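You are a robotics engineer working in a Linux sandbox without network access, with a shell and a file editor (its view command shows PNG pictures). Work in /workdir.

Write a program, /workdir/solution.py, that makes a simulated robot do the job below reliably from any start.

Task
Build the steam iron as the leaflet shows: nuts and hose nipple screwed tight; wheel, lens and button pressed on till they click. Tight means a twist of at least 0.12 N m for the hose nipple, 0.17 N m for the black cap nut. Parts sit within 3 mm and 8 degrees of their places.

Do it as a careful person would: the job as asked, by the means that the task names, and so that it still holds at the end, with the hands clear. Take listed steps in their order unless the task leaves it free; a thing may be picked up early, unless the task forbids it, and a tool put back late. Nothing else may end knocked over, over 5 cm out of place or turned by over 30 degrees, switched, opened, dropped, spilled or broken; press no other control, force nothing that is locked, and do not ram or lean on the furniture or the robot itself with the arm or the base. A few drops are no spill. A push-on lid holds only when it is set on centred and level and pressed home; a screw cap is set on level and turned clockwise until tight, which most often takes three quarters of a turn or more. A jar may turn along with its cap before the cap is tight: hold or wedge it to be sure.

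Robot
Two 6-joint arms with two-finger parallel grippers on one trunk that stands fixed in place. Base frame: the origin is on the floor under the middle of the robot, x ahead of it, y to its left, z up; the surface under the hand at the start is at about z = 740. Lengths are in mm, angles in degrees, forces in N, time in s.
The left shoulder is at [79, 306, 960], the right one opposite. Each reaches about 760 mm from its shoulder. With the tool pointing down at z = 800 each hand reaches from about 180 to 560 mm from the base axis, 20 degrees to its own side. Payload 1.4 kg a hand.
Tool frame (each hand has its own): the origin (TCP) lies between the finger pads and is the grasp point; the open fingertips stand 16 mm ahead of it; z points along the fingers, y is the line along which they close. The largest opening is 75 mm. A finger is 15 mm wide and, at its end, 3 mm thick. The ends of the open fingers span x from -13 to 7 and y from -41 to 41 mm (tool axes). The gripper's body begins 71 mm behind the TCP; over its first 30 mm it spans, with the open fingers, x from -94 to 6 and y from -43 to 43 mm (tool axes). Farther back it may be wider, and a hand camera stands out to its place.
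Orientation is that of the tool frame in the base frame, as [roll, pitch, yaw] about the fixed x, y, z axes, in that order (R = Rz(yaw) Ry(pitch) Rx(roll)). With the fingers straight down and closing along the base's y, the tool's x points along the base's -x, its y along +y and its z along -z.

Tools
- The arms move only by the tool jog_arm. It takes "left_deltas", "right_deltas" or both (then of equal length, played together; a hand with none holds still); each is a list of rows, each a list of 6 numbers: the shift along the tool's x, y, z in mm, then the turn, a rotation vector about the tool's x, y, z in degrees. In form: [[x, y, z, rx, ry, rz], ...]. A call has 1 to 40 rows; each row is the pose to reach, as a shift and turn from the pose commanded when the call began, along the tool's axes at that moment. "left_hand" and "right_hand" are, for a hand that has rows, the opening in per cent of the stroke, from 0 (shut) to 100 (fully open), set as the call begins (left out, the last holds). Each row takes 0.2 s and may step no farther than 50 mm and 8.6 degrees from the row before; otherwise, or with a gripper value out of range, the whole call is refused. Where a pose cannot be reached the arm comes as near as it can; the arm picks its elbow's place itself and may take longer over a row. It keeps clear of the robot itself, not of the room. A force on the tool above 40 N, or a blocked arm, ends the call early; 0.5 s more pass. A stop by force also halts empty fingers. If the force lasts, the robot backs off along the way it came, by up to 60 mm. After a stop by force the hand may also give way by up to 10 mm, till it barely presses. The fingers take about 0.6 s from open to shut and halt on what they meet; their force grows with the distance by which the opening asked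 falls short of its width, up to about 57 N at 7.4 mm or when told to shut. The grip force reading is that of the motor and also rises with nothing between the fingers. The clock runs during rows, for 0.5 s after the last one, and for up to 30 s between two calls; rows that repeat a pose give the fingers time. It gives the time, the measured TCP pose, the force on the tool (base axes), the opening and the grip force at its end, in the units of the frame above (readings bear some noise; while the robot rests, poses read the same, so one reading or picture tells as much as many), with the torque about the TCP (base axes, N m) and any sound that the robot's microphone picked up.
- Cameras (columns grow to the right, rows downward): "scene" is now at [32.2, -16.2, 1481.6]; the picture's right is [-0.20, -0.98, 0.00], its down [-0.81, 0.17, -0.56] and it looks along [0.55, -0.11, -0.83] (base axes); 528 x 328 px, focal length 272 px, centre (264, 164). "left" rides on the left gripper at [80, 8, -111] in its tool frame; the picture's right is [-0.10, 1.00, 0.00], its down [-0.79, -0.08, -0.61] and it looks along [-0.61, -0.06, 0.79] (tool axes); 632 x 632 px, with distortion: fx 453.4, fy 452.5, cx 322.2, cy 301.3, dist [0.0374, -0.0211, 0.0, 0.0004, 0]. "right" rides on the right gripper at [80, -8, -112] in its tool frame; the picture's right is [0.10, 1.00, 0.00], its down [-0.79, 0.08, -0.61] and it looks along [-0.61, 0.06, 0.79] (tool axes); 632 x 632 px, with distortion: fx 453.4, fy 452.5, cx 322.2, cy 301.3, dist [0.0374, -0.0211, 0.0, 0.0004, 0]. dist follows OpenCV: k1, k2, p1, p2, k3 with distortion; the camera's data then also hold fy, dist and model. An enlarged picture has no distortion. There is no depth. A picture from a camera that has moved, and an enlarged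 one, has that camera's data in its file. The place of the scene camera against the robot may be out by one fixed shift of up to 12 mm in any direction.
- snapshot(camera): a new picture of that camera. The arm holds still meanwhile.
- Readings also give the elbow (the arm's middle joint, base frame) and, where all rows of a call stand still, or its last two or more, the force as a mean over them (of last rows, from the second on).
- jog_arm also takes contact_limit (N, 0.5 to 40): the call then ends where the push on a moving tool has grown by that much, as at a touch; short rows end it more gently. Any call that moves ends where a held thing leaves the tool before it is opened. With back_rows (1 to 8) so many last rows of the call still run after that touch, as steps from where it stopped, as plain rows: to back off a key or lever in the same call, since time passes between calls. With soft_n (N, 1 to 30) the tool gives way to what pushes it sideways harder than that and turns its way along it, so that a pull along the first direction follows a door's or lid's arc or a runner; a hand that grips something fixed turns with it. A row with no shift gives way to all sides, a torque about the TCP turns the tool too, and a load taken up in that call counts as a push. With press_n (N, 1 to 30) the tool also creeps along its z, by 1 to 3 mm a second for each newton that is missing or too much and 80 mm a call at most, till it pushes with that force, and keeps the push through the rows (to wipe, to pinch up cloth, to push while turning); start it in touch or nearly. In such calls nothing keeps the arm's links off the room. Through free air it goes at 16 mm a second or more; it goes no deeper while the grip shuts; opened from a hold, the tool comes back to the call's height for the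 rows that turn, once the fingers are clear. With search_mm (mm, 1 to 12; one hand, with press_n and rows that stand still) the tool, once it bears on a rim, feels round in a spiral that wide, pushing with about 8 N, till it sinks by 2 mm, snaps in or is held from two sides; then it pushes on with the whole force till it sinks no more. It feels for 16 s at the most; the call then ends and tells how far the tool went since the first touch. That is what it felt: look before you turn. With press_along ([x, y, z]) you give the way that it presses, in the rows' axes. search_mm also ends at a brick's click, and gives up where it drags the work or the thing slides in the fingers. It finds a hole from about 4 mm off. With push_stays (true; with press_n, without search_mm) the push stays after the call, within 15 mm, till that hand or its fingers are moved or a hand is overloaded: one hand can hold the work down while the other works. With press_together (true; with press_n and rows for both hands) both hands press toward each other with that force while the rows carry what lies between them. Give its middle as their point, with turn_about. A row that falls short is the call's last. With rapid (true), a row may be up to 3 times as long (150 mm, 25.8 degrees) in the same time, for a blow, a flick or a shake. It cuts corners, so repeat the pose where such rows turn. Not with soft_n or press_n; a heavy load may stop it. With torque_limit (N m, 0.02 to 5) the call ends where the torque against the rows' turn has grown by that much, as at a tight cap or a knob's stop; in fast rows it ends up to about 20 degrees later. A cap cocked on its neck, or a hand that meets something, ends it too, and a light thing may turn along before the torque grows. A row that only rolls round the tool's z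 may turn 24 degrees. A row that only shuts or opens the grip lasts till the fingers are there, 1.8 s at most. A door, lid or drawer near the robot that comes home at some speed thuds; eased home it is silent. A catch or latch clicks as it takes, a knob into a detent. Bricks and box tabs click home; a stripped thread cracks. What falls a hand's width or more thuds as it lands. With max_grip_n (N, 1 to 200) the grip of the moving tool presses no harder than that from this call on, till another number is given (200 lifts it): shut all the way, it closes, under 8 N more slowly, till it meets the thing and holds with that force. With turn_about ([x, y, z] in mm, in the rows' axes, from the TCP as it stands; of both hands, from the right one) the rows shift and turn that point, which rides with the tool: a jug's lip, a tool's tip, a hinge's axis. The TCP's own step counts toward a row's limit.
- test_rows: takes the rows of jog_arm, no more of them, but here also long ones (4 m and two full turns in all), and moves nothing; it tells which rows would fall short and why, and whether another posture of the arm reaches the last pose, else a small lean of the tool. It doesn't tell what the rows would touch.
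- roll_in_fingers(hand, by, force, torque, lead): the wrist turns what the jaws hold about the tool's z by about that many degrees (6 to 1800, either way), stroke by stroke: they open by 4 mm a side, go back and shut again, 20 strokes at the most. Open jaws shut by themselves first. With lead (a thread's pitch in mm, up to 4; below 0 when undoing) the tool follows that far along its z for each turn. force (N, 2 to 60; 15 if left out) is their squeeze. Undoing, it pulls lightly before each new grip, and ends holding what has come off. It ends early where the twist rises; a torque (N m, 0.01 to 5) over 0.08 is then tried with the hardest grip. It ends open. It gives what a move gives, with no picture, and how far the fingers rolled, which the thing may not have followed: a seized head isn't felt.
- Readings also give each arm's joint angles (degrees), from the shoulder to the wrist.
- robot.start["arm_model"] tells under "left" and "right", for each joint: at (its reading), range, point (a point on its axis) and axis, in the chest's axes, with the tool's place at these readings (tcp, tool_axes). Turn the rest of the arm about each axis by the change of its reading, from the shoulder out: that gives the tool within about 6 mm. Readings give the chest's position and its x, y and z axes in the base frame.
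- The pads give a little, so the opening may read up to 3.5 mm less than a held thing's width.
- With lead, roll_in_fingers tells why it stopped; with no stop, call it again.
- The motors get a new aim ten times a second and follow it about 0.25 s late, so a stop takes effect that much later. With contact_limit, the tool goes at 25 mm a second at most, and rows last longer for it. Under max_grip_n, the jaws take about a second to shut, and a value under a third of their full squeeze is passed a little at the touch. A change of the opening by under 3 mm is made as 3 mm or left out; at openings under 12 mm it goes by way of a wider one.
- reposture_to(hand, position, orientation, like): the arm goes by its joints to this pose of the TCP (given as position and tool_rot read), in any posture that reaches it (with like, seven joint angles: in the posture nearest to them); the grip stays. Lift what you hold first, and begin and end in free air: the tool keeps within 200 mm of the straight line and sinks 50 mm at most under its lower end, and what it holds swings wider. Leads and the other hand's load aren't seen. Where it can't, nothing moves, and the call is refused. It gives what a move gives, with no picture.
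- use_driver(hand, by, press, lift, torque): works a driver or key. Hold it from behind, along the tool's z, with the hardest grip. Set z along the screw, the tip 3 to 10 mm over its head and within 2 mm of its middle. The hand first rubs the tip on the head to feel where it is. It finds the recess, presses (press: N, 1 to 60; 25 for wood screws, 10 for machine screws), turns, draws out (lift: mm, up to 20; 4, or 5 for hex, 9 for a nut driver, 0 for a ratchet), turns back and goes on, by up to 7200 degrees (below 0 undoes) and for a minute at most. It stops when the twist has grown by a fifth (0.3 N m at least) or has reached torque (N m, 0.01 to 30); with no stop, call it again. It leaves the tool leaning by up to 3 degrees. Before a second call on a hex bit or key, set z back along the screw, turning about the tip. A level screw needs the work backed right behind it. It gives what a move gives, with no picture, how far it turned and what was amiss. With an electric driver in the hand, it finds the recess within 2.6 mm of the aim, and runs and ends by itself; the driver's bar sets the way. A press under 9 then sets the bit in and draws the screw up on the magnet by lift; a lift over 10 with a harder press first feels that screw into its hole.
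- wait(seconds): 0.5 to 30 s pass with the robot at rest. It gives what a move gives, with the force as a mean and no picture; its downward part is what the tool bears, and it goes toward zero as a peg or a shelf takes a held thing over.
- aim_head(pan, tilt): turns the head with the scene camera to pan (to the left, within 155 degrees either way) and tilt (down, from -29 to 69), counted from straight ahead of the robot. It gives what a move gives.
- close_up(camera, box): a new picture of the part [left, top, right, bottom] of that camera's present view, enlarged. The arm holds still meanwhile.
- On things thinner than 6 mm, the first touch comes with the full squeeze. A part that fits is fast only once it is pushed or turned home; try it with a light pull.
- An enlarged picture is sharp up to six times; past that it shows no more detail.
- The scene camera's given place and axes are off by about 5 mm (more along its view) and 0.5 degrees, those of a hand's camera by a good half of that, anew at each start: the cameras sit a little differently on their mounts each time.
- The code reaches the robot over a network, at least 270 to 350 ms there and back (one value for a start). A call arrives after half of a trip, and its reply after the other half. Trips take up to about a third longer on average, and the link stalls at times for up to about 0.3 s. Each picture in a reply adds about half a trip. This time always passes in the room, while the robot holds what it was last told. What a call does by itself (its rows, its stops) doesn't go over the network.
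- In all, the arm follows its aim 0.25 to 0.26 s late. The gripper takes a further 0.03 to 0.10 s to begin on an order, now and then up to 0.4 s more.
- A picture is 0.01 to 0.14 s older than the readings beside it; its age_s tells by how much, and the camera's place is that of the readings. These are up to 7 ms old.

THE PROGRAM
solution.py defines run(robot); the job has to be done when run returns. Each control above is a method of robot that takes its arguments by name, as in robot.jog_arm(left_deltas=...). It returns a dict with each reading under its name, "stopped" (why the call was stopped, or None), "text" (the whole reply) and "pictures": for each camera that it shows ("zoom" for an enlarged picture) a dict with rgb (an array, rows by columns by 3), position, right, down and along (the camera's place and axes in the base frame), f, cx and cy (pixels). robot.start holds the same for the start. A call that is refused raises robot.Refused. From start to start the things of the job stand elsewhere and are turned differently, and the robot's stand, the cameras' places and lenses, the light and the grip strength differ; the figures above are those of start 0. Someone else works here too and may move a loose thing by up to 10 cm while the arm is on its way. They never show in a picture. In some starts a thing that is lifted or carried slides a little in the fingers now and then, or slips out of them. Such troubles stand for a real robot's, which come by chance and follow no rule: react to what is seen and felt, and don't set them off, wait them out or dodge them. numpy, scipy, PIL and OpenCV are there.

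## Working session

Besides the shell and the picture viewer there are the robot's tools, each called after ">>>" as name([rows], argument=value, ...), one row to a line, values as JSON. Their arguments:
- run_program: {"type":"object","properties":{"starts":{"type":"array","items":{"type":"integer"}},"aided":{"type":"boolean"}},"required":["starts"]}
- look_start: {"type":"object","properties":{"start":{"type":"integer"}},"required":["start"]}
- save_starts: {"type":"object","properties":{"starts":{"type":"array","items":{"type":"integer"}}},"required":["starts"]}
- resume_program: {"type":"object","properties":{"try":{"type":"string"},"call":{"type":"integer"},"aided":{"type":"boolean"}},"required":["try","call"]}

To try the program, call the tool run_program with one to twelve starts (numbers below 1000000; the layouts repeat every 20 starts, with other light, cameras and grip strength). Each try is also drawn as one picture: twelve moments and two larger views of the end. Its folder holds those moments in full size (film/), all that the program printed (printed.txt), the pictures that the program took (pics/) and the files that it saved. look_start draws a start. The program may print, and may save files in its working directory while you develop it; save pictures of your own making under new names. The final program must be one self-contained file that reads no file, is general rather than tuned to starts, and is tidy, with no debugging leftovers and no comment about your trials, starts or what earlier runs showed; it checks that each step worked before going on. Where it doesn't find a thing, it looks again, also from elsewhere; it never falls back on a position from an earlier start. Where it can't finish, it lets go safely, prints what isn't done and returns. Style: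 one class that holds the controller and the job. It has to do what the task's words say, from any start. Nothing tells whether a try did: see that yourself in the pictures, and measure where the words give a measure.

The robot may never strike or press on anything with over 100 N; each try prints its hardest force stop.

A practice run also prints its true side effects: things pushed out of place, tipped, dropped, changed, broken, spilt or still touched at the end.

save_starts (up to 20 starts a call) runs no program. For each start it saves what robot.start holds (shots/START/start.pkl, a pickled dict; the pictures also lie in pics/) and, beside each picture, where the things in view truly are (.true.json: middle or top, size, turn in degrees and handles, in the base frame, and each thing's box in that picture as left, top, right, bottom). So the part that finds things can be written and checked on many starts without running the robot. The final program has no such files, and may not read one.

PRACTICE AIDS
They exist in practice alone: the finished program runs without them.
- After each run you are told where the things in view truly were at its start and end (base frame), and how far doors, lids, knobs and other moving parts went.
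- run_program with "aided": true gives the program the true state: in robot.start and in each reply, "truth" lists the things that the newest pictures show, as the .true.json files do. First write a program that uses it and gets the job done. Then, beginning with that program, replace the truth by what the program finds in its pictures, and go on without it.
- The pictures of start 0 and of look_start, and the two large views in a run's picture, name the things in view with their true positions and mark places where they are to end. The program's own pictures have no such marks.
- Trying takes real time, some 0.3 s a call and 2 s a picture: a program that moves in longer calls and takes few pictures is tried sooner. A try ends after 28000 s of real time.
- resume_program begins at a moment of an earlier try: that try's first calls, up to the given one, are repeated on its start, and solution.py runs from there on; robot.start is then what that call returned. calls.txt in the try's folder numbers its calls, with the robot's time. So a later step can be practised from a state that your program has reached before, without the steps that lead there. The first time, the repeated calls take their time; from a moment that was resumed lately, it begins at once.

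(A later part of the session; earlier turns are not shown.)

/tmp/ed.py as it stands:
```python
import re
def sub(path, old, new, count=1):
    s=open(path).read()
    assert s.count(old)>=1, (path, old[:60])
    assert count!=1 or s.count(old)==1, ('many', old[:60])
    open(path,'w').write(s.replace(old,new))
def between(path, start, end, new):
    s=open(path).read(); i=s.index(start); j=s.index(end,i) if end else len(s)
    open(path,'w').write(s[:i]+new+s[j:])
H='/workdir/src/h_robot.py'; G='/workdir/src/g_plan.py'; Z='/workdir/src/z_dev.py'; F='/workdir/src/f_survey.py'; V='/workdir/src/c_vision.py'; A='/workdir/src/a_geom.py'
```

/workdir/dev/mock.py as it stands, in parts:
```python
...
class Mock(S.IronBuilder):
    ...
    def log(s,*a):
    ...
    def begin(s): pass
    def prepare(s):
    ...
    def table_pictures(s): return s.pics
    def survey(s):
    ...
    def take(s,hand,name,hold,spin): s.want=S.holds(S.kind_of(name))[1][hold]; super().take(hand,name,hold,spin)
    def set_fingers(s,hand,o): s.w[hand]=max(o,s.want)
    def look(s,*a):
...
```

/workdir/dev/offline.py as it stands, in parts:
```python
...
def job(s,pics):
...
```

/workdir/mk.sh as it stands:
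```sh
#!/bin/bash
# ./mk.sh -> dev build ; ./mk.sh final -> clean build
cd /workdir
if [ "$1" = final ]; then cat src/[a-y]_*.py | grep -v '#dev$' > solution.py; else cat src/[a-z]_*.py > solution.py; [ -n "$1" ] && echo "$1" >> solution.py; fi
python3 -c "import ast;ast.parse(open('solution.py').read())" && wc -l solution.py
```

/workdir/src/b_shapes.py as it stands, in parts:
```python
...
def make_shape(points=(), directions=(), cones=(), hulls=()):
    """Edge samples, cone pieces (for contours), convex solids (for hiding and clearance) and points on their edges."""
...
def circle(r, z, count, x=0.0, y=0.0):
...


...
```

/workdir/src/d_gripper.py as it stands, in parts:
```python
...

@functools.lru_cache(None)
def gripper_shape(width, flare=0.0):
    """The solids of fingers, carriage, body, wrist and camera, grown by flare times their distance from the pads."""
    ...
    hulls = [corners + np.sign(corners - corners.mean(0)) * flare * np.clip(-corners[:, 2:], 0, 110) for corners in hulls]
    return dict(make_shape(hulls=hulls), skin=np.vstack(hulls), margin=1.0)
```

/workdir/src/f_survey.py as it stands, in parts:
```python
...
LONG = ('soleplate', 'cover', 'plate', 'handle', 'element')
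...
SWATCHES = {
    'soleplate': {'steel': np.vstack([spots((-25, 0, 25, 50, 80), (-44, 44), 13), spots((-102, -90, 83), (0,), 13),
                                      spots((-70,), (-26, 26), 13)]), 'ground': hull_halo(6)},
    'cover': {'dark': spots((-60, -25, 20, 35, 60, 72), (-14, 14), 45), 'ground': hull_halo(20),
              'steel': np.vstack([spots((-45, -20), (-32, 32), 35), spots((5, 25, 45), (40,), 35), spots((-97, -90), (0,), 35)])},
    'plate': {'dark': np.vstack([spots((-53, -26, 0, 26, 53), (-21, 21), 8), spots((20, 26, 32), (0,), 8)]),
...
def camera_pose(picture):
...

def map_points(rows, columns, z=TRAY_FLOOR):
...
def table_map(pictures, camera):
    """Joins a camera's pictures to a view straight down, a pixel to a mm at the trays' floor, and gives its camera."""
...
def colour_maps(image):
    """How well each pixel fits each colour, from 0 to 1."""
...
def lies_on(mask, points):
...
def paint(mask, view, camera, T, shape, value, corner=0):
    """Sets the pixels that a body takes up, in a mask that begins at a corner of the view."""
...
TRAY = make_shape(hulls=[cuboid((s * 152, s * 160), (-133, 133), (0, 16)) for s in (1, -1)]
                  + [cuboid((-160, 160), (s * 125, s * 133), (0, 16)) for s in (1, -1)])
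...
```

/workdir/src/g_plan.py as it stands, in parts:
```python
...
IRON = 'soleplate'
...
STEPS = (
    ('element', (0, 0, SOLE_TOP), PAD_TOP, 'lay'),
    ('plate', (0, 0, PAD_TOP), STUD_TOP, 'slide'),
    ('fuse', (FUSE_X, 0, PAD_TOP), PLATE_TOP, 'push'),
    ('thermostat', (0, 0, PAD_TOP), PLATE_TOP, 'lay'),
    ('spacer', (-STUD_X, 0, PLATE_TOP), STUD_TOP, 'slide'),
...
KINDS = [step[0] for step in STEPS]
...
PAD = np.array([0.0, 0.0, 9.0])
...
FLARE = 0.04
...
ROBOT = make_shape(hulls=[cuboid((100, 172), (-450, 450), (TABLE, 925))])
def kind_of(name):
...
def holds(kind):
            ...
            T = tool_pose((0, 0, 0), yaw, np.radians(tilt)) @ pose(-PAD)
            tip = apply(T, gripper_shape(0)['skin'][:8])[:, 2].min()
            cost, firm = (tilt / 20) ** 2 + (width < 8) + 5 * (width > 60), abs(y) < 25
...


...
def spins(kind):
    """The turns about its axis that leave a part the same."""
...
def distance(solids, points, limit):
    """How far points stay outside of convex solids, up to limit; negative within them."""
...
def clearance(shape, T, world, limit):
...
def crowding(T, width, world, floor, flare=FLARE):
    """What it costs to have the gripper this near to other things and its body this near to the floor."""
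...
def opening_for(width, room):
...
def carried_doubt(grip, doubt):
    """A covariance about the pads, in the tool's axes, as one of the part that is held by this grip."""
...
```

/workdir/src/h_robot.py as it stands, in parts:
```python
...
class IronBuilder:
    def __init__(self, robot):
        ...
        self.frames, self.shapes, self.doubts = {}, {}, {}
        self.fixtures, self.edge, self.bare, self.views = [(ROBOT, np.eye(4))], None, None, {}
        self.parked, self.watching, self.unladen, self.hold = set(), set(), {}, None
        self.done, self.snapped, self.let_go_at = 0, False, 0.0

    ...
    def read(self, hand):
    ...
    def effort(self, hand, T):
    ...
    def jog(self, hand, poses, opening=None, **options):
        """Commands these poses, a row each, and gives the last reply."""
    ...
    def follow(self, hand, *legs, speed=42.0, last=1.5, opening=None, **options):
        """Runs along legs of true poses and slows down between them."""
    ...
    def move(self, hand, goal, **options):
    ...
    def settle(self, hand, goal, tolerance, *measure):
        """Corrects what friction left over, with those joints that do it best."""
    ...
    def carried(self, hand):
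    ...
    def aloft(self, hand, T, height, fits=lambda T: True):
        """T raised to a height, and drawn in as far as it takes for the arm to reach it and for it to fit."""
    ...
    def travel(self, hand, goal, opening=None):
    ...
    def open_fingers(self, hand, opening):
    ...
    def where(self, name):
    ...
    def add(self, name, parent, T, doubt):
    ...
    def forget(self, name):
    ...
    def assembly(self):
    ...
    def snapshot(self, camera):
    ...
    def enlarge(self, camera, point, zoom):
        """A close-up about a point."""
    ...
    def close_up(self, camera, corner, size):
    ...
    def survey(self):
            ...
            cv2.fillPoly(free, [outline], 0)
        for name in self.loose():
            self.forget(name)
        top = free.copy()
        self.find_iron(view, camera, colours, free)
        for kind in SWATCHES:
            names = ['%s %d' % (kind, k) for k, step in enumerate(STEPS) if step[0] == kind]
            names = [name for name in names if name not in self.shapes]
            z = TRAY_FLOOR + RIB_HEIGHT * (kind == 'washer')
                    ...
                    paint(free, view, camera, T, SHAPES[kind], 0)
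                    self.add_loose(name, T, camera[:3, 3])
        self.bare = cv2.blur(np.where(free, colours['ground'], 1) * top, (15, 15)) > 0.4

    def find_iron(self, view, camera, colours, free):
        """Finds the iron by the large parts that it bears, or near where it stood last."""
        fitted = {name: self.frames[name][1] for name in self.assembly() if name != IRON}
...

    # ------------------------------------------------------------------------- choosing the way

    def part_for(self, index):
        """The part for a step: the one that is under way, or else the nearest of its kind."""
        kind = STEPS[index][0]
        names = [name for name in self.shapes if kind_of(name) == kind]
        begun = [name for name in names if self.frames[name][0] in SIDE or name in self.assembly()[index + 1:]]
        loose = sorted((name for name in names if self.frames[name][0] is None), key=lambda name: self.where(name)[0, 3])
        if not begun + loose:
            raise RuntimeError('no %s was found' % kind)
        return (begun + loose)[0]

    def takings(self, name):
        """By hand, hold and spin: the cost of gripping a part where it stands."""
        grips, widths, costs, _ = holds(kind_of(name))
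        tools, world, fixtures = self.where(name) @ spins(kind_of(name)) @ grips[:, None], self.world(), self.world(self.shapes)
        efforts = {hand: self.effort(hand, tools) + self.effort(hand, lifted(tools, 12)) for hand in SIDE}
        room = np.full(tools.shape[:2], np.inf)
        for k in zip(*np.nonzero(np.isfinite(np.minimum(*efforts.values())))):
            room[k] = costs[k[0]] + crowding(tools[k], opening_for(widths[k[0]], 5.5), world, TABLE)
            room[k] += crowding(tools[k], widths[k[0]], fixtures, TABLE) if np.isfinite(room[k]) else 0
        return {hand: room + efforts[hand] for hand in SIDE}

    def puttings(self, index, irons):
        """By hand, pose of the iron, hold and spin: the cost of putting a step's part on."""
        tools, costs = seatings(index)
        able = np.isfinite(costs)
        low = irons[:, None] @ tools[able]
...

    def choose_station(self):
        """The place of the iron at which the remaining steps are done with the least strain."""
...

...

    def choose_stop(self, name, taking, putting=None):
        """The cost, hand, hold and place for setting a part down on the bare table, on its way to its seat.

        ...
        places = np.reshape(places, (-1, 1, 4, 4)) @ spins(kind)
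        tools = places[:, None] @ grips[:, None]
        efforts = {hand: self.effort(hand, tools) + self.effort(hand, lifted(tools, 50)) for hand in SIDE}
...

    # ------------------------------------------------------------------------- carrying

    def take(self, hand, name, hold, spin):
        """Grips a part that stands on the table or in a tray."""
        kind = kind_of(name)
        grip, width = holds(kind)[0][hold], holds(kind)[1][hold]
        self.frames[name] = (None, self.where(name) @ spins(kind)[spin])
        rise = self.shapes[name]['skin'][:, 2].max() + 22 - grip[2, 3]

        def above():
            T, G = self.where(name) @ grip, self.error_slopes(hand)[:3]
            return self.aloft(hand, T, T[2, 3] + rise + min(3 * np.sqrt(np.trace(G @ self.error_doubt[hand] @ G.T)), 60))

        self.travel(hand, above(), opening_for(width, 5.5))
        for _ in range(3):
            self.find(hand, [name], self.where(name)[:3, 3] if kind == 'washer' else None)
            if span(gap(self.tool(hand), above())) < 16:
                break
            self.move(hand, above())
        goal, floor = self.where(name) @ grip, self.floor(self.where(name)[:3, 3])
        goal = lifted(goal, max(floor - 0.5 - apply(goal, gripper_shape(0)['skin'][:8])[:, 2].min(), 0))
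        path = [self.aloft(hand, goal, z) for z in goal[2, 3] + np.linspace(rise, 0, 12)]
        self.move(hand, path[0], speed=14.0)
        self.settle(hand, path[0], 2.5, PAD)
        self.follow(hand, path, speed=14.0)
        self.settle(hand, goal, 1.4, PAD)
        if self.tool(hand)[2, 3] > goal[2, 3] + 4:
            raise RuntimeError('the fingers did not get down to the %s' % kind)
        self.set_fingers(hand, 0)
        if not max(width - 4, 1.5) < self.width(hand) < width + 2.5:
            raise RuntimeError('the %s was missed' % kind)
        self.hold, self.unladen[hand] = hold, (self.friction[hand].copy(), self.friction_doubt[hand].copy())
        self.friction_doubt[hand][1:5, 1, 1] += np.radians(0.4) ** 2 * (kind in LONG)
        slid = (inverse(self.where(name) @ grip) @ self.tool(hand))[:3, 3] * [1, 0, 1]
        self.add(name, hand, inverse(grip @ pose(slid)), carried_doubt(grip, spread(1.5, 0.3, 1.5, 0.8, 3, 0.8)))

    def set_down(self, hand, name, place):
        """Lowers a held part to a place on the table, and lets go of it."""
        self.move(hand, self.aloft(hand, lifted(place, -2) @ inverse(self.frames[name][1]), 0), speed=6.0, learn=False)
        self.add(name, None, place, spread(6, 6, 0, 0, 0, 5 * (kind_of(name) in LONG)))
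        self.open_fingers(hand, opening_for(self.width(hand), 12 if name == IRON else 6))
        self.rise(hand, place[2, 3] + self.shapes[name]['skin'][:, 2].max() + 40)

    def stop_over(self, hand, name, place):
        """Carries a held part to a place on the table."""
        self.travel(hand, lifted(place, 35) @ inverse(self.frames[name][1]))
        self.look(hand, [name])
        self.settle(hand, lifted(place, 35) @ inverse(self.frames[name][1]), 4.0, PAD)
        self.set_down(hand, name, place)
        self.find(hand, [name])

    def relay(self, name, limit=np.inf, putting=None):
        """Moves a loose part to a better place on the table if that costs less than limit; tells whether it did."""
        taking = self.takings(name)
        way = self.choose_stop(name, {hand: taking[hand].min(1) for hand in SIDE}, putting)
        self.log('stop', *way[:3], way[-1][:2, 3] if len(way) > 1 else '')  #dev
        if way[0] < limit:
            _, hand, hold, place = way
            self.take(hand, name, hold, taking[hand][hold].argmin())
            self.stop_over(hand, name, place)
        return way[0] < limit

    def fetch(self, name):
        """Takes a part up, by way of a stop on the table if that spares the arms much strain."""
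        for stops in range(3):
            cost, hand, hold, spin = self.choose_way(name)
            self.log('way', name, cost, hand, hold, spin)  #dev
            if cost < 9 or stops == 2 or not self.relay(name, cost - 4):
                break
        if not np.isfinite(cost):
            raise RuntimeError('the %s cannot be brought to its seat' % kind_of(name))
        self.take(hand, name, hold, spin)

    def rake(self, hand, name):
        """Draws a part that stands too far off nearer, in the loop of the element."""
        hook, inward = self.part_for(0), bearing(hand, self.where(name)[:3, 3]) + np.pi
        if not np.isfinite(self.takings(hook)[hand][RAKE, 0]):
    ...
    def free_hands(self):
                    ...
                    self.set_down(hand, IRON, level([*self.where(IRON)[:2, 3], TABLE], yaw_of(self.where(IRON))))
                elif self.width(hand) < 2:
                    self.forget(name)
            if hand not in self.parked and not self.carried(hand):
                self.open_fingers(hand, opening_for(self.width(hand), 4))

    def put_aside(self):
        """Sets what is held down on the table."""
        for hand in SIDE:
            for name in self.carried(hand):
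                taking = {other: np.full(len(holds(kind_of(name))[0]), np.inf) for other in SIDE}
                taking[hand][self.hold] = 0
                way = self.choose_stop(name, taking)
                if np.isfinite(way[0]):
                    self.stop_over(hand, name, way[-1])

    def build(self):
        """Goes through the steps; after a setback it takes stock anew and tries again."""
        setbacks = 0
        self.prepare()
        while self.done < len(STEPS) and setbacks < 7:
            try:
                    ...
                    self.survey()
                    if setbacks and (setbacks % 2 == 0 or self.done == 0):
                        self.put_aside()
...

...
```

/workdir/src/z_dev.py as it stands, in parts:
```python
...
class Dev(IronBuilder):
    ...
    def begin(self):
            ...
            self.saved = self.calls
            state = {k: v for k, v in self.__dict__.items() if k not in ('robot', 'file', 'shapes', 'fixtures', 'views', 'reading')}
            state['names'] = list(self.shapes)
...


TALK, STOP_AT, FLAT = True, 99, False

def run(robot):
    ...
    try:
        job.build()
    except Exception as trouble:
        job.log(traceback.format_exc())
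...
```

```bash
cd /workdir && cat > src/g_rescue.py <<'EOF'


# ----------------------------------------------------------------------------- parts that have fallen

# The parts that are the same upside down.
REVERSIBLE = ('plate', 'fuse', 'spacer', 'post', 'washer')
# Where a long part can be pinched, however it lies: the point, axes whose y the fingers close along, and the width.
PINCHES = {
    'element': [((68, y, 17.5), turn(2, np.pi / 2), 15.8) for y in (-21, 0, 21)] + [((68, 0, 11), np.eye(3), 66)],
    'plate': [((x, 0, 8), np.eye(3), 51.7) for x in range(-48, 49, 16)],
    'cover': [((x, 0, 44), np.eye(3), 37.7) for x in range(-50, 51, 25)],
    'handle': [((x, 0, 12), turn(0, roll), width) for x in range(-50, 31, 20) for roll, width in ((0, 27.8), (np.pi / 2, 22))],
}


def middle_of(shape):
    return (shape['skin'].min(0) + shape['skin'].max(0)) / 2


def radius_of(shape):
    return np.linalg.norm(shape['skin'] - middle_of(shape), axis=1).max()


def lying(shape, R, point):
    """The pose of a shape that is turned by R and rests on a floor, with its middle over a point of that."""
    return pose([*(point - R @ middle_of(shape))[:2], point[2] - (shape['skin'] @ R[2]).min()], R)


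def attitudes(kind, yaws):
    """The turns with which a part may have come to lie, and whether it then lies on a flat floor."""
    if kind in LONG:
        leans = [(turn(0, roll) @ turn(1, pitch), roll == pitch == 0)
                 for roll in np.radians((0, -12, 12, -25, 25)) for pitch in np.radians((0, -11, 11))]
        leans += [(turn(0, roll), False) for roll in np.radians((90, 270) if kind in REVERSIBLE else (90, 180, 270))]
        return [(turn(2, yaw) @ R, flat) for R, flat in leans for yaw in yaws]
    half = kind in REVERSIBLE
    leans = [(0, 360, True), (90, 15, True), (0, 360, False), (30, 60, False), (65, 45, False)]
    leans += [] if half else [(180, 360, True), (150, 90, False), (115, 60, False)]
    return [(turn(2, np.radians(yaw)) @ turn(1, np.radians(lean)), flat) for lean, step, flat in leans
            for yaw in range(0, 180 if half and lean == 90 else 360, step)]


def resting_doubt(T, flat):
    """The covariance, in its own axes, of a part that lies on a flat floor or leans on something."""
    back = block_diag(T[:3, :3].T, T[:3, :3].T)
    return back @ (spread(4, 4, 0.1, 0.05, 0.05, 5) if flat else spread(6, 6, 8, 7, 7, 6)) @ back.T


def support_along(world, eye, target):
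    """The height of the first solid that a ray meets on its way down to a target on the floor."""
    for z in np.arange(STUD_TOP, 0, -3) + target[2]:
        if distance(world['solids'], (eye + (target - eye) * (eye[2] - z) / (eye[2] - target[2]))[None], 1) < 0:
            return z
    return target[2]


def covering_poses(view, camera, evidence, kind, pixel, floor):
    """The poses of a part near a pixel of a map, by how well its silhouette covers the evidence: score, pose, flat."""
    shape, eye, found = SHAPES[kind], camera[:3, 3], []
    half, reach = int(1.5 * radius_of(shape)) + 6, int(0.5 * radius_of(shape)) + 3
    window = cv2.getRectSubPix(evidence, (2 * (half + reach) + 1,) * 2, tuple(map(float, pixel)))

    def at(R, uv):
        height = apply(lying(shape, R, UP * floor), middle_of(shape))[2]
        point = eye + (map_points(uv[1], uv[0]) - eye) * (eye[2] - height) / (eye[2] - TRAY_FLOOR)
        return lying(shape, R, np.r_[point[:2], floor])

    for R, flat in attitudes(kind, np.radians(range(0, 360, 10))):
        mask = np.zeros((2 * half + 1,) * 2, np.float32)
        paint(mask, view, camera, at(R, pixel), shape, 1, pixel - half)
        rim = cv2.dilate(mask, np.ones((9, 9), np.uint8)) - mask
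        _, score, _, shift = cv2.minMaxLoc(cv2.matchTemplate(window, mask / mask.sum() - rim / rim.sum(), cv2.TM_CCORR))
        found.append((score, at(R, pixel + shift - reach), flat))
    return sorted(found, key=lambda guess: -guess[0])


def peaks(evidence, radius, count):
    """The pixels about which the evidence is densest."""
    dense, found = cv2.GaussianBlur(evidence, (0, 0), radius / 2.5), []
    for _ in range(count):
        pixel = cv2.minMaxLoc(dense)[3]
        found.append(np.array(pixel))
        cv2.circle(dense, pixel, int(1.2 * radius), 0, -1)
    return found


@functools.lru_cache(None)
def clutches(kind):
    """The tool poses in a part's frame by which it can be picked up from any side, and the widths held."""
    pinches = PINCHES.get(kind)
    if pinches is None:
        skin = SHAPES[kind]['skin']
        radii = np.hypot(skin[:, 0], skin[:, 1])
        widest = skin[radii > radii.max() - 0.5, 2]
        pinches = [((0, 0, (widest.min() + widest.max()) / 2), turn(2, yaw), 2 * radii.max()) for yaw in np.radians(range(0, 180, 15))]
    found = [(pose(point, R @ turn(1, angle) @ turn(2, flip)) @ pose(-PAD), width) for point, R, width in pinches
             for angle in np.radians(range(0, 360, 6)) for flip in (0, np.pi)]
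    return [np.array(column) for column in zip(*found)]


def releases(kind, grip, width):
    """The poses over a floor at z = 0 in which a held part can be let go: with costs and whether it then stands."""
    shape, gripper = SHAPES[kind], gripper_shape(round(opening_for(width, 4)), FLARE)['skin']
    axis, lean = unit(np.cross(UP, grip[:3, 2])), np.pi - lean_of(grip)
    reach = np.abs(shape['skin'] @ np.cross(axis, UP)).max()
    tipping = np.arctan2(reach, middle_of(shape)[2])
    options = [(share * 0.7 * tipping, 6 * share ** 2, True) for share in (0, 0.33, 0.67, 1)]
    if kind not in LONG or kind == 'handle' and abs(axis[0]) > 0.9:
        options += [(np.radians(90 + over), 20 + (over / 8) ** 2, False) for over in (0, 8, 16) + (30, 38) * (kind in LONG)]
    for angle, cost, stands in options:
        T = lying(shape, Rotation.from_rotvec(axis * angle).as_matrix(), np.zeros(3))
        heights = apply(T @ grip, gripper)[:, 2]
        rise = max(0, 1.5 - heights.min(), 6.5 - heights[gripper[:, 2] < -30].min())
        if rise < 8 and (angle <= lean or not stands):
            yield lifted(T, rise), cost + rise / 3 + (lean - angle) ** 2, stands
EOF
cat > /tmp/e4.py <<'EOF'
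exec(open('/tmp/ed.py').read())
sub(H,"self.parked, self.watching, self.unladen, self.hold = set(), set(), {}, None","self.parked, self.watching, self.unladen, self.hold = set(), set(), {}, None\n        self.disturbed, self.trouble_at = set(), np.array([400.0, 0.0, TABLE])")
sub(H,"self.fixtures, self.edge, self.bare, self.views = [(ROBOT, np.eye(4))], None, None, {}","self.fixtures, self.views = [(ROBOT, np.eye(4))], {}\n        self.edge = self.top = self.bare = None")
sub(H,'''        for name in self.loose():
            self.forget(name)
        top = free.copy()
''','''        before = [(kind_of(name), self.where(name)[:2, 3]) for name in self.loose() if name not in self.disturbed]
        first, self.top = IRON not in self.shapes, free.copy()
        for name in self.loose():
            self.forget(name)
''')
sub(H,'''                    self.add_loose(name, T, camera[:3, 3])
        self.bare = cv2.blur(np.where(free, colours['ground'], 1) * top, (15, 15)) > 0.4
''','''                    self.add_loose(name, T, camera[:3, 3])
        self.disturbed = {name for name in self.loose() if not first and not any(
            kind == kind_of(name) and np.linalg.norm(place - self.where(name)[:2, 3]) < 10 for kind, place in before)}
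        self.bare = cv2.blur(np.where(free, colours['ground'], 1) * self.top, (15, 15)) > 0.4
''')
sub(H,'''    # ------------------------------------------------------------------------- choosing the way
''','''    def maps(self):
        """Maps of the table: from the head, then from a hand over the place of the last trouble and over the rest."""
        yield self.head_map()
        places = [self.trouble_at, self.where(IRON)[:3, 3]] + [T[:3, 3] for shape, T in self.fixtures if shape is TRAY]
        for place in places:
            hand = self.approach(np.r_[place[:2], TABLE], 230)
            if hand:
                self.snapshot(hand)
                self.frames[hand] = (None, self.tool(hand))
                picture = self.close_up(hand, np.zeros(2), self.views[hand]['size'])
                view, camera = table_map([picture], self.where(hand + ' camera'))
                seen = view['seen'].astype(np.uint8)
                paint(seen, view, camera, self.tool(hand), dict(hulls=gripper_shape(75, 0.08)['hulls'][:6]), 0)
                yield dict(view, seen=seen > 0), camera

    def approach(self, point, distance):
        """Points the hand that does it with most ease at a point; gives that hand, or None."""
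        ways = [(self.effort(hand, T) + extra / 40 + 2 * (hand in self.parked), hand, T) for hand in SIDE for extra in (0, 50, 110)
                for T in self.viewpoints(hand, point, distance + extra, (0, 13, 24, 35, 48))[:1]]
        if ways:
            _, hand, T = min(ways, key=lambda way: way[0])
            self.travel(hand, T, 75)
            return hand
        return None

    def search(self, name):
        """Seeks a part that may lie anywhere and anyhow, by its colours, and tells whether it was found."""
        kind, world = kind_of(name), self.world()
        tints = set(SWATCHES[kind]) - {'ground'}
        for view, camera in self.maps():
            colours, eye, found = colour_maps(view['image']), camera[:3, 3], []
            evidence = (np.max([colours[tint] for tint in tints], 0) * self.top * view['seen']).astype(np.float32)
            known = np.ones(evidence.shape, np.float32)
            for other in self.shapes:
                if tints & set(SWATCHES[kind_of(other)]):
                    paint(known, view, camera, self.where(other), self.shapes[other], 0.25)
            evidence *= cv2.erode(known, np.ones((7, 7), np.uint8))
            for pixel in peaks(evidence, radius_of(SHAPES[kind]), 5):
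                target = map_points(pixel[1], pixel[0])
                floor = support_along(world, eye, np.r_[target[:2], self.floor(target)])
                guesses = covering_poses(view, camera, evidence, kind, pixel, floor)
                found.append((guesses[0][0] - np.linalg.norm((target - self.trouble_at)[:2]) / 3000, guesses))
            self.log('search', name, [(round(score, 2), guesses[0][1][:3, 3].round().tolist()) for score, guesses in found])  #dev
            for score, guesses in sorted(found, key=lambda found: -found[0])[:3]:
                if score > 0.1 and self.examine(name, [guess[1:] for guess in guesses[:50]]):
                    return True
        return False

    def examine(self, name, guesses):
        """Looks at a loose part from nearby, finds which of the guessed poses it has, and tells whether it is there."""
        kind, shape = kind_of(name), SHAPES[kind_of(name)]
        self.add(name, None, guesses[0][0], resting_doubt(*guesses[0]))
        centre = apply(guesses[0][0], middle_of(shape))
        hand = self.approach(centre, 45 + radius_of(shape))
        if hand:
            self.frames.update({arm: (None, self.tool(arm)) for arm in SIDE})
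            self.snapshot(hand)
            views = [self.views[hand], self.enlarge(hand, centre, 1.5 if kind in LONG else 2.5), self.enlarge('scene', centre, 4)]
            shapes = {**self.shapes, hand: gripper_shape(75)}
            prior = self.error_slopes(hand) @ self.error_doubt[hand] @ self.error_slopes(hand).T
            results = []
            self.keep(hand, name, views, guesses, prior)  #dev
            for T, flat in guesses:
                frames, support, _ = fit({**self.frames, name: (None, T)}, shapes, [(view, name) for view in views],
                                         {hand: prior, name: resting_doubt(T, flat)}, [(view, [name]) for view in views])
                share = sum(share * count / (count + 15) for share, count in support) / len(views)
                results.append((share + 0.03 * flat * (1 + (T[2, 2] > 0.9)), frames[name][1], flat))
            results.sort(key=lambda result: -result[0])
            self.log('examine', name, [(round(s, 2), round(np.degrees(lean_of(T))), flat) for s, T, flat in results[:6]], results[0][1][:3, 2:].T)  #dev
            self.truth_of(name)  #dev
            self.add(name, None, results[0][1], resting_doubt(*results[0][1:]) / 4)
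            self.disturbed.discard(name)
            if results[0][0] > 0.42 and self.look(hand, [name], centre, 1.5 if kind in LONG else 2.5):
                return True
        self.forget(name)
        return False

    # ------------------------------------------------------------------------- choosing the way
''')
between(H,'''    def part_for(self, index):''','''    def takings(self, name):''','''    def part_for(self, index):
        """The part for a step: the one that is under way, or else the nearest of its kind, set upright if it fell."""
        kind = KINDS[index]
        for _ in range(8):
            names = [name for name in self.shapes if kind_of(name) == kind]
            begun = [name for name in names if self.frames[name][0] in SIDE or name in self.assembly()[index + 1:]]
            loose = sorted((name for name in names if self.frames[name][0] is None), key=lambda name: self.where(name)[0, 3])
            if begun:
                return begun[0]
            if not loose:
                if not self.search(min(set(names_of(kind)) - set(names))):
                    raise RuntimeError('no %s was found' % kind)
                continue
            name, T = loose[0], self.where(loose[0])
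            if name in self.disturbed:
                middle = apply(T, middle_of(self.shapes[name]))
                floor = np.r_[middle[:2], self.floor(middle)]
                self.examine(name, [(lying(self.shapes[name], R, floor), flat) for R, flat in attitudes(kind, [yaw_of(T)])])
            elif lean_of(T) > np.radians(1.5) or T[2, 3] > self.floor(T[:3, 3]) + 14:
                self.set_upright(name)
            else:
                return name
        raise RuntimeError('the %s does not stand upright' % kind)

''')
sub(H,"names = ['%s %d' % (kind, k) for k, step in enumerate(STEPS) if step[0] == kind]\n            names = [name for name in names if name not in self.shapes]","names = [name for name in names_of(kind) if name not in self.shapes]")
sub(G,'''@functools.lru_cache(None)
def holds(kind):''','''def names_of(kind):
    return ['%s %d' % (kind, index) for index, other in enumerate(KINDS) if other == kind]


@functools.lru_cache(None)
def holds(kind):''')
between(H,'''    def choose_stop(self, name, taking, putting=None):''','''        tools = places[:, None] @ grips[:, None]''','''    def free_places(self, name):
        """By place and spin: the poses in which a part can stand on the bare table or in a tray."""
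        kind, shape, world = kind_of(name), self.shapes[name], self.world([name])
        places = [level((x, y, self.floor((x, y, 0))), yaw) for x in range(240, 620, 30) for y in range(-630, 631, 30)
                  for yaw in np.radians(range(0, 360, 20) if kind in LONG else [0])]
        places = [T for T in places if lies_on(self.bare, apply(T, shape['skin'][::5])) and clearance(shape, T, world, 22) >= 22
                  and apply(inverse(self.edge) @ T, shape['skin'])[:, 0].min() > 20]
        return np.reshape(places, (-1, 1, 4, 4)) @ spins(kind)

    def choose_stop(self, name, taking, putting=None):
        """The cost, hand, hold and place for setting a part down on the bare table, on its way to its seat.

        taking and putting give, by hand and hold, what the ways to this stop and from it cost at their other ends.
        """
        kind, now, places = kind_of(name), self.where(name), self.free_places(name)
        (grips, widths, costs, _), world = holds(kind), self.world([name])
        index = max(self.done, KINDS.index(kind))
        putting = putting or {hand: cost[0].min(1) for hand, cost in self.puttings(index, self.where(IRON)[None]).items()}
''')
sub(H,'''    # ------------------------------------------------------------------------- carrying
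''','''    def choose_release(self, name, ways):
        """The cost, hand, grip, width and pose for letting go of a part so that it stands or can be stood up next.

        ways lists the cost, hand, grip and width for each way to hold it.
        """
        kind, world, places = kind_of(name), self.world([name]), self.free_places(name).reshape(-1, 4, 4)
        far = np.linalg.norm(places[:, :2, 3] - self.where(name)[:2, 3], axis=1) / 300
        far += np.min([np.abs(np.linalg.norm((places[:, :3, 3] - arm_base(hand))[:, :2], axis=1) - 400) for hand in SIDE], 0) / 100
        options = []
        for cost, hand, grip, width in ways:
            for T, extra, stands in releases(kind, grip, width):
                again = places @ tool_pose(apply(T, middle_of(self.shapes[name])), np.arctan2(-T[1, 2], -T[0, 2]), np.radians(42)) @ pose(-PAD)
                totals = cost + extra + far + self.effort(hand, places @ T @ grip) + self.effort(hand, lifted(places @ T @ grip, 50))
                if not stands and kind not in LONG:
                    totals += np.min([self.effort(arm, again) for arm in SIDE], 0)
                options += [(totals[k], hand, grip, width, places[k] @ T, [] if stands or kind in LONG else [again[k]])
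                            for k in np.argsort(totals)[:150] if np.isfinite(totals[k])]
        best = (np.inf,)
        for total, hand, grip, width, T, again in sorted(options, key=lambda option: option[0])[:4000]:
            if total < best[0]:
                total += sum(crowding(tool, opening_for(width, 6), world, self.floor(T[:3, 3]) - 4) for tool in [T @ grip] + again)
                best = min(best, (total, hand, grip, width, T), key=lambda way: way[0])
        return best

    # ------------------------------------------------------------------------- carrying
''')
between(H,'''    def take(self, hand, name, hold, spin):''','''    def set_down(self''','''    def take(self, hand, name, hold, spin):
        """Grips a part that stands on the table or in a tray."""
        grips, widths, _, _ = holds(kind_of(name))
        self.frames[name] = (None, self.where(name) @ spins(kind_of(name))[spin])
        self.grasp(hand, name, grips[hold], widths[hold])
        self.hold = hold

    def grasp(self, hand, name, grip, width):
        """Brings the tool to a pose in a loose part's frame, by sight, and shuts the fingers."""
        kind, T = kind_of(name), self.where(name) @ grip
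        out = unit(UP - T[2, 1] * T[:3, 1])
        rise = (apply(self.where(name), self.shapes[name]['skin']) - T[:3, 3]) @ out
        rise = min(rise.max(), 150) + 22

        def over(T, height):
            return self.aloft(hand, pose(out * height) @ T, 0)

        def above():
            G = self.error_slopes(hand)[:3]
            return over(self.where(name) @ grip, rise + min(3 * np.sqrt(np.trace(G @ self.error_doubt[hand] @ G.T)), 60))

        self.travel(hand, above(), opening_for(width, 5.5))
        for _ in range(3):
            self.find(hand, [name], self.where(name)[:3, 3] if kind == 'washer' else None)
            if span(gap(self.tool(hand), above())) < 16:
                break
            self.move(hand, above())
        goal, floor = self.where(name) @ grip, self.floor(self.where(name)[:3, 3])
        goal = lifted(goal, max(floor - 0.5 - apply(goal, fingertips(width))[:, 2].min(), 0))
        path = [over(goal, height) for height in np.linspace(rise, 0, 12)]
        self.move(hand, path[0], speed=14.0)
        self.settle(hand, path[0], 2.5, PAD)
        self.follow(hand, path, speed=14.0)
        self.settle(hand, goal, 1.4, PAD)
        if self.tool(hand)[2, 3] > goal[2, 3] + 4:
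            raise RuntimeError('the fingers did not get down to the %s' % kind)
        self.set_fingers(hand, 0)
        if not max(width - 4, 1.5) < self.width(hand) < width + 2.5:
            raise RuntimeError('the %s was missed' % kind)
        self.hold, self.unladen[hand] = None, (self.friction[hand].copy(), self.friction_doubt[hand].copy())
        self.friction_doubt[hand][1:5, 1, 1] += np.radians(0.4) ** 2 * (kind in LONG)
        slid = (inverse(self.where(name) @ grip) @ self.tool(hand))[:3, 3] * [1, 0, 1]
        self.add(name, hand, inverse(grip @ pose(slid)), carried_doubt(grip, spread(1.5, 0.3, 1.5, 0.8, 3, 0.8)))

''')
sub(H,'''        self.move(hand, self.aloft(hand, lifted(place, -2) @ inverse(self.frames[name][1]), 0), speed=6.0, learn=False)
        self.add(name, None, place, spread(6, 6, 0, 0, 0, 5 * (kind_of(name) in LONG)))
        self.open_fingers(hand, opening_for(self.width(hand), 12 if name == IRON else 6))
        self.rise(hand, place[2, 3] + self.shapes[name]['skin'][:, 2].max() + 40)

    def stop_over(self, hand, name, place):
        """Carries a held part to a place on the table."""
''','''        self.move(hand, self.aloft(hand, lifted(place, -2) @ inverse(self.frames[name][1]), 0), speed=6.0, learn=False)
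        self.add(name, None, place, spread(6, 6, 0, 0, 0, 5 * (kind_of(name) in LONG)))
        self.open_fingers(hand, opening_for(self.width(hand), 12 if name == IRON else 6))
        self.rise(hand, apply(place, self.shapes[name]['skin'])[:, 2].max() + 40)

    def stop_over(self, hand, name, place):
        """Carries a held part to a place on the table."""
''')
sub(H,'''        self.set_down(hand, name, place)
        self.find(hand, [name])
''','''        self.set_down(hand, name, place)
        if self.hold is None:
            self.disturbed.add(name)
        else:
            self.find(hand, [name])

    def set_upright(self, name):
        """Picks up a part that has fallen and sets it down as nearly upright as the gripper allows."""
        kind, T, world, ways = kind_of(name), self.where(name), self.world([name]), []
        floor, whole = self.floor(T[:3, 3]), self.world()
        for grip, width in zip(*clutches(kind)):
            tool = T @ grip
            if tool[2, 2] < -0.55 and abs(tool[2, 1]) < (0.6 if kind in LONG else 0.14):
                rise = max(floor - 0.5 - apply(tool, fingertips(width))[:, 2].min(), 0)
                tool = lifted(tool, rise)
                efforts = {hand: self.effort(hand, tool) + self.effort(hand, lifted(tool, 25)) for hand in SIDE}
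                if min(efforts.values()) < np.inf and (rise < 5 or kind == 'washer'):
                    cost = crowding(tool, opening_for(width, 5.5), whole, floor - 2) + crowding(tool, width, world, floor - 2)
                    cost += rise / 3 + 8 * tool[2, 1] ** 2 + (np.pi - lean_of(tool)) ** 2 + np.linalg.norm(grip[:2, 3]) / 25 * (kind in LONG)
                    ways += [(cost + efforts[hand], hand, inverse(T) @ tool, width) for hand in SIDE if cost + efforts[hand] < np.inf]
        way = self.choose_release(name, sorted(ways, key=lambda way: way[0])[:120])
        self.log('upright', name, len(ways), *way[:2], *([np.degrees(np.pi - lean_of(T @ way[2])), np.degrees(lean_of(way[4])), way[4][:3, 3]] if len(way) > 1 else []))  #dev
        if not np.isfinite(way[0]):
            raise RuntimeError('the %s cannot be picked up where it lies' % kind)
        _, hand, grip, width, place = way
        self.grasp(hand, name, grip, width)
        self.stop_over(hand, name, place)
''')
between(H,'''    def put_aside(self):''','''    def build(self):''','''    def put_aside(self):
        """Sets what is held down on the table."""
        for hand in SIDE:
            for name in self.carried(hand):
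                way = (np.inf,)
                if self.hold is not None:
                    taking = {other: np.full(len(holds(kind_of(name))[0]), np.inf) for other in SIDE}
                    taking[hand][self.hold] = 0
                    way = self.choose_stop(name, taking)
                if not np.isfinite(way[0]):
                    self.hold, way = None, self.choose_release(name, [(0, hand, inverse(self.frames[name][1]), self.width(hand))])
                if np.isfinite(way[0]):
                    self.stop_over(hand, name, way[-1])

''')
sub(H,"if setbacks and (setbacks % 2 == 0 or self.done == 0):","if setbacks and (setbacks % 2 == 0 or self.done == 0 or self.hold is None):")
sub(H,'''                elif self.width(hand) < 2:
                    self.forget(name)
''','''                elif self.width(hand) < 2:
                    self.forget(name)
                    self.trouble_at = self.tool(hand)[:3, 3]
''')
sub(G,"tip = apply(T, gripper_shape(0)['skin'][:8])[:, 2].min()","tip = apply(T, fingertips(0))[:, 2].min()")
sub('/workdir/src/d_gripper.py','''    return dict(make_shape(hulls=hulls), skin=np.vstack(hulls), margin=1.0)
''','''    return dict(make_shape(hulls=hulls), skin=np.vstack(hulls), margin=1.0)


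def fingertips(width):
    return np.vstack(gripper_shape(round(width))['hulls'][0:8:4])
''')
sub(H,"gripper_shape(75, 0.08)['hulls'][:6]","gripper_shape(75, 0.08)['hulls'][:8]")
sub(Z,'''    def choose_station(self):''','''    kept = 0

    def keep(self, hand, name, views, guesses, prior):
        self.kept += 1
        pickle.dump(dict(frames=self.frames, names=list(self.shapes), hand=hand, name=name, guesses=guesses, prior=prior, known=self.known,
                         views=[(v['source'], v['frame']) for v in views]), open('exam%02d.pkl' % self.kept, 'wb'))

    def truth_of(self, name):
        things = self.known['things'] if isinstance(self.known, dict) else self.known or []
        key = {'plate': 'pressure plate', 'handle': 'cork handle', 'fuse': 'fuse', 'cover': 'cover', 'nut': 'nut'}.get(kind_of(name), kind_of(name))
        self.log('   truly', [(t['centre'], t.get('tilt'), t['yaw'], t['foot_top_z']) for t in things if key in t['name']])

    def drop_test(self):
        rng = np.random.default_rng(int(abs(self.robot.start['left_position'][0]) * 10))
        self.prepare()
        self.survey()
        self.shift_iron()
        for kind in [DROPS[k] for k in rng.permutation(len(DROPS))][:NDROP]:
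            try:
                name = [n for n in self.loose() if kind_of(n) == kind][0]
                taking = self.takings(name)
                costs = {hand: taking[hand] + 2 * rng.random(taking[hand].shape) for hand in SIDE}
                cost, hand, hold, spin = min((c.min(), hand, *np.unravel_index(c.argmin(), c.shape)) for hand, c in costs.items())
                self.log('DROP TEST', name, cost, hand, hold)
                if cost > 12:
                    continue
                self.take(hand, name, hold, spin)
                goal = self.tool(hand)
                goal = pose(np.r_[(self.where(IRON)[:2, 3] - self.where(name)[:2, 3]) * rng.uniform(0, 0.9), rng.uniform(60, 170)]) @ goal
                goal = self.aloft(hand, nudged(goal, np.r_[0, 0, 0, np.radians(rng.normal(0, 7 if kind in LONG else 14, 3))]), 0)
                self.travel(hand, goal)
                self.jog(hand, [self.command[hand]] * 2, 75)
                self.trouble_at = self.tool(hand)[:3, 3]
                self.friction[hand], self.friction_doubt[hand] = self.unladen.pop(hand)
                self.forget(name)
                others = [n for n in self.loose() if kind_of(n) == kind]
                self.survey()
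                self.truth_of(name)
                self.begin()
                for n in [n for n in self.loose() if kind_of(n) == kind and n not in self.disturbed]:
                    self.frames[n] = ('elsewhere', self.frames[n][1])
                    self.frames['elsewhere'] = (None, np.eye(4))
                self.log('RECOVERED', self.part_for(KINDS.index(kind)))
                self.truth_of(name)
            except (RuntimeError, self.robot.Refused) as trouble:
                self.log('SETBACK', trouble)
                self.free_hands()
                self.put_aside()
            for n in self.shapes:
                if self.frames[n][0] == 'elsewhere':
                    self.frames[n] = (None, self.frames[n][1])
            self.survey() if name not in self.shapes else 0

    def choose_station(self):''')
sub(Z,'TALK, STOP_AT, FLAT = True, 99, False','TALK, STOP_AT, FLAT, DROPS, NDROP = True, 99, False, (), 4')
sub(Z,'''        job.build()
''','''        job.drop_test() if DROPS else job.build()
''')
sub(Z,"if k not in ('robot', 'file', 'shapes', 'fixtures', 'views', 'reading')}","if k not in ('robot', 'file', 'shapes', 'fixtures', 'views', 'reading', 'known')}")
EOF
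python3 /tmp/e4.py && ./mk.sh && cat dev/mock.py dev/offline.py
```

```text
2478 solution.py
# kinematic dry run of the whole job on saved survey maps
import sys,pickle,glob,time,os; sys.path.insert(0,'/workdir'); os.chdir('/tmp')
import solution as S, numpy as np
class R:
    class Refused(Exception): pass
class Mock(S.IronBuilder):
    w={'left':75.,'right':75.}; n=0; surveyed=False; want=0
    def log(s,*a):
        if a[0] in ('way','stop','shift','rake','witness','SETBACK','near'): print('  ',*[np.round(x,1).tolist() if isinstance(x,(float,np.ndarray)) else x for x in a],flush=True)
    def begin(s): pass
    def prepare(s):
        for h in S.SIDE: s.frames[h]=(None,s.tool(h)); s.frames[h+' camera']=(h,S.inverse(s.read(h))@S.camera_pose(s.robot.start['pictures'][h]))
        s.frames['scene camera']=(None,S.camera_pose(s.robot.start['pictures']['scene']))
    def table_pictures(s): return s.pics
    def survey(s):
        if not s.surveyed: s.surveyed=True; super().survey()
    def drive(s,hand,goals,opening=None,**k):
        q=np.array(goals); world=s.world()
        if len(q)>12:
            room=min(min([S.clearance(S.gripper_shape(20),S.forward(hand,a),world,20)]) for a in q)
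            if room<8: s.log('near',hand,len(q),float(room))
        s.angles[hand]=goals[-1]; s.parked.discard(hand); s.watching.discard(hand)
        if opening is not None: s.w[hand]=opening
        return {'stopped':None,hand+'_ft_torque':[0,0,1.],hand+'_gripper_force':1}
    def width(s,hand): return s.w[hand]
    def take(s,hand,name,hold,spin): s.want=S.holds(S.kind_of(name))[1][hold]; super().take(hand,name,hold,spin)
    def set_fingers(s,hand,o): s.w[hand]=max(o,s.want)
    def look(s,*a):
        for h in S.SIDE: s.frames[h]=(None,s.tool(h))
        return True
    def push(s,*a,**k): s.snapped=True
    def tighten(s,name):
        h=super().tighten(name); s.frames[name]=(S.IRON,S.pose(S.STEPS[s.done][1])); return h
for f in sorted(glob.glob('/workdir/runs/007_start*/data.pkl')):
    k=int(f.split('start')[1].split('/')[0])
    if str(k) not in sys.argv[1:]: continue
    r=R(); r.start=pickle.load(open(f'/workdir/shots/{k}/start.pkl','rb')); j=Mock(r)
    for h in S.SIDE: j.error_doubt[h]*=.01
    j.pics=[p for n,p in pickle.load(open(f,'rb'))[0].items() if n!='full']; print('==',k); t=time.time(); j.build(); print('cpu',time.time()-t)
# offline planner check on the saved survey maps
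import sys,pickle,glob,time; sys.path.insert(0,'/workdir')
import os; os.chdir('/tmp')
import solution as S, numpy as np
class R: pass
def job(s,pics):
    r=R(); r.start=pickle.load(open(f'/workdir/shots/{s}/start.pkl','rb')); j=S.IronBuilder(r)
    j.log=lambda *a:None
    j.table_pictures=lambda:pics
    return j
if __name__=='__main__':
  for f in sorted(glob.glob('/workdir/runs/007_start*/data.pkl')):
    s=int(f.split('start')[1].split('/')[0]); pics,_=pickle.load(open(f,'rb'))
    if len(sys.argv)>1 and str(s) not in sys.argv[1:]: continue
    j=job(s,[p for k,p in pics.items() if k!='full'])
    t=time.time(); j.survey(); t1=time.time(); T=j.choose_station(); n=j.where('soleplate')
    print(s,len(j.shapes),'edge',j.edge[0,3].round(),n[:2,3].round(),np.degrees(S.yaw_of(n)).round(),'->',T[:2,3].round(),np.degrees(S.yaw_of(T)).round(),'t %.1f %.1f'%(t1-t,time.time()-t1))
    j.frames['soleplate']=(None,T); out=[]
    for i,st in enumerate(S.STEPS):
        j.done=i; name=j.part_for(i); c,h,hold,sp=j.choose_way(name); G=S.holds(st[0])[0][hold]
        word='%s:%.1f%s%d'%(st[0][:4],c,h[0].upper(),round(np.degrees(np.arcsin(G[2,0]))))
        if c>9:
            t=time.time(); tk=j.takings(name); d=j.choose_stop(name,{h:tk[h].min(1) for h in S.SIDE})
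            word+='[stop %.1f %s %s %.0fs]'%(d[0],d[1:3],d[3][:2,3].round() if len(d)>1 else '',time.time()-t)
        out.append(word); j.forget(name); j.add(name,'soleplate',S.pose(st[1]),S.spread(1,1,1,1,1,1))
    print('   ',' '.join(out),flush=True)
```

```bash
cd /workdir && python3 - <<'EOF'
exec(open('/tmp/ed.py').read())
sub('/workdir/dev/mock.py',"    def table_pictures(s): return s.pics","    def head_map(s): return S.table_map(s.pics,S.camera_pose(s.pics[0]))")
sub('/workdir/dev/offline.py',"j.table_pictures=lambda:pics","j.head_map=lambda:S.table_map(pics,S.camera_pose(pics[0]))")
sub(H,'''        rise = (apply(self.where(name), self.shapes[name]['skin']) - T[:3, 3]) @ out
        rise = min(rise.max(), 150) + 22
''','''        rise = ((apply(self.where(name), self.shapes[name]['skin']) - T[:3, 3]) @ out).max() + 22
''')
EOF
./mk.sh; (timeout 500 python3 dev/mock.py 0 2 6 8 > /tmp/m1.txt 2>&1 &) ; timeout 500 python3 dev/mock.py 4 10 13 15 17 > /tmp/m2.txt 2>&1; sleep 5; cat /tmp/m1.txt /tmp/m2.txt | awk '/^==/{printf "\n%s ",$0;next} /way/{printf "%s:%s ",$2,$4;next} /witness/{next} {printf "[%s] ",$0}' | cut -c1-1200
```

```text
2477 solution.py

== 0 [   shift 5.0 right 654 30] element:inf [   stop 5.2 left 5 [540.0, 0.0]] element:1.9 plate:3.4 [   near left 17 5.2] fuse:1.1 thermostat:4.9 spacer:0.9 [   near left 22 4.1] spacer:1.9 [   near left 21 6.9] cover:inf [   stop 7.9 right 25 [510.0, -180.0]] cover:2.2 [   near right 17 5.6] wheel:0.5 lens:0.8 nipple:0.1 [   near right 17 -0.1] post:0.1 [   near right 16 7.1] post:0.0 [   near right 16 7.1] handle:0.4 washer:1.5 washer:1.2 nut:0.2 nut:1.6 [   near right 13 -1.2] [   near right 24 -1.2] button:0.8 [The iron is built.] [cpu 31.33265709877014] 
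== 2 [   shift 5.5 left 6 30] element:5.7 plate:3.4 [   near left 17 5.2] fuse:1.7 thermostat:4.9 spacer:0.9 [   near left 22 4.2] spacer:0.8 [   near left 22 4.2] cover:4.4 [   near right 17 3.4] wheel:0.6 lens:0.8 nipple:0.1 [   near right 15 -0.1] post:0.5 [   near left 16 7.1] post:0.0 [   near left 16 7.2] handle:0.9 washer:4.5 [   near right 22 6.8] washer:1.6 [   near right 19 7.4] nut:0.1 [   near left 21 -1.2] nut:0.1 [   near left 19 -1.2] button:0.8 [The iron is built.] [cpu 19.919599771499634] 
== 6 [   shift 6.1 right 750 30] [   stop inf ] [   stop 15.4 left 6 [540.0, 450.0]] [   rake [802.3, 211.1, 740.0] [-52.8, 39.6, 0.0] 6 [(2, 56, 19), (4, 50, 16), (6, 43, 13), (8, 33, 10), (10, 14, 7)] 14] [   stop 12.4 left 17 [540.0, -150.0]] [Traceback (most recent call last):] [  File "/workdir/dev/mock.py", line 39, in <module>] [    j.pics=[p for n,p in pickle.load(open(f,'rb'))[0].items() if n!='full']; print('==',k); t=time.time(); j.build(); print('cpu',time.time()-t)] [                                                                                                           ~~~~~~~^^] [  File "/workdir/solution.py", line 2263, in build] [    self.do_step()] [    ~~~~~~~~~~~~^^] [  File "/workdir/solution.py", line 2201, in do_step] [    name = self.part_for(self.done)] [  File "/workdir/solution.py", line 1666, in part_for] [    self.examine(name, [(lying(self.shapes[name], R, floor), flat) for R, flat in attitudes(kind, [yaw_of(T)])])] [    ~~~~~~~~~~~~^^^^^^^^^^^^^^^^^^^^^^^^^^^^^^^^^^^^^^^^^^^^^^^^^^^^^^^^^^^^^^^^^^^^^^^^^^^^^^^^^^^^^^^^^^^^^^^^] [  File "/workdir/solution.py", line 1626, in examine] [    self.snapshot(hand)] [    ~~~~~~~~~~~~~^^^^^^] [  File "/workdi
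== 10 [   shift 4.1 left 6 30] element:5.7 plate:3.4 [   near left 17 5.2] fuse:1.7 thermostat:6.3 spacer:0.9 [   near left 22 4.1] spacer:0.8 [   near left 22 4.2] cover:5.4 [   near right 17 3.4] wheel:0.6 lens:0.8 nipple:0.1 [   near right 28 -0.1] [   near left 15 -0.1] post:1.5 [   near left 16 7.1] post:0.0 [   near left 16 7.1] handle:0.9 washer:3.6 [   near right 22 6.8] washer:1.6 [   near right 19 7.4] nut:0.1 [   near left 33 -1.2] nut:0.1 [   near left 21 -1.2] button:0.8 [The iron is built.] [cpu 19.823803901672363] 
== 13 [   shift 6.9 right 54 30] [   stop 11.9 left 17 [510.0, 510.0]] element:inf [   stop 4.7 left 4 [540.0, 30.0]] element:2.3 [   near right 13 7.8] plate:3.4 [   near left 17 5.2] fuse:1.1 thermostat:1.7 spacer:0.9 [   near left 22 4.1] spacer:1.1 [   near left 21 5.9] cover:inf [   stop 10.5 right 82 [510.0, -480.0]] cover:2.2 [   near right 17 5.5] wheel:0.5 lens:0.8 nipple:0.3 [   near right 17 -0.1] post:0.5 [   near right 16 7.1] post:0.0 [   near right 16 7.1] handle:0.4 washer:1.7 [   near right 24 7.4] washer:1.3 nut:0.1 [   near left 14 -1.2] nut:0.6 [   near left 27 -1.2] [   near right 24 -1.2] button:0.8 [The iron is built.] [cpu 26.056271076202393] 
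== 15 [   shift 4.3 left 6 30] element:2.6 [   near left 24 5.8] plate:3.4 [   near left 17 5.2] fuse:1.1 thermostat:2.0 spacer:0.8 [   near left 22 4.2] spacer:0.9 [   near left 22 3.7] cover:2.2 [   near right 17 5.5] wheel:0.5 lens:0.8 nipple:0.1 [   near right 15 -0.1] post:0.5 [   near right 16 7.1] post:0.1 [   near right 16 7.1] handle:0.4 washer:2.3 [   near right 35 7.9] washer:2.2 [   near right 23 7.8] nut:0.5 [   near left 14 -1.2] nut:0.5 button:0.8 [The iron is built.] [cpu 19.555375814437866] 
== 17 [   shift 5.0 left 6 30] element:5.7 [   near left 13 5.6] plate:3.4 [   near left 17 5.2] fuse:1.7 thermostat:1.7 spacer:0.8 [   near left 22 4.2] spacer:0.8 [   near left 22 4.2] cover:2.2 [   near right 17 5.5] wheel:0.5 lens:0.8 nipple:0.1 [   near right 15 -0.1] post:1.3 [   near right 16 7.1] post:0.0 [   near right 16 7.2] handle:0.4 washer:2.5 [   near right 22 8.0] washer:1.3 nut:0.1 [   near left 19 -1.2] nut:0.1 [   near left 17 -1.2] button:0.8 [The iron is built.] [cpu 18.21728491783142] 
== 4 [   shift 5.7 left 6 30] element:5.7 plate:3.4 [   near left 17 5.2] fuse:1.7 thermostat:4.1 spacer:0.8 [   near left 22 4.2] spacer:0.8 [   near left 22 4.2] cover:5.2 [   near right 16 6.4] wheel:0.5 lens:0.8 nipple:0.1 [   near right 15 -0.1] post:1.5 [   near right 16 7.1] post:0.0 [   near right 16 7.2] handle:0.4 washer:2.3 [   near right 23 7.8] washer:1.4 nut:0.1 [   near left 19 -1.2] nut:0.1 [   near left 18 -1.2] button:0.8 [The iron is built.] [cpu 20.13837504386902] 
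```

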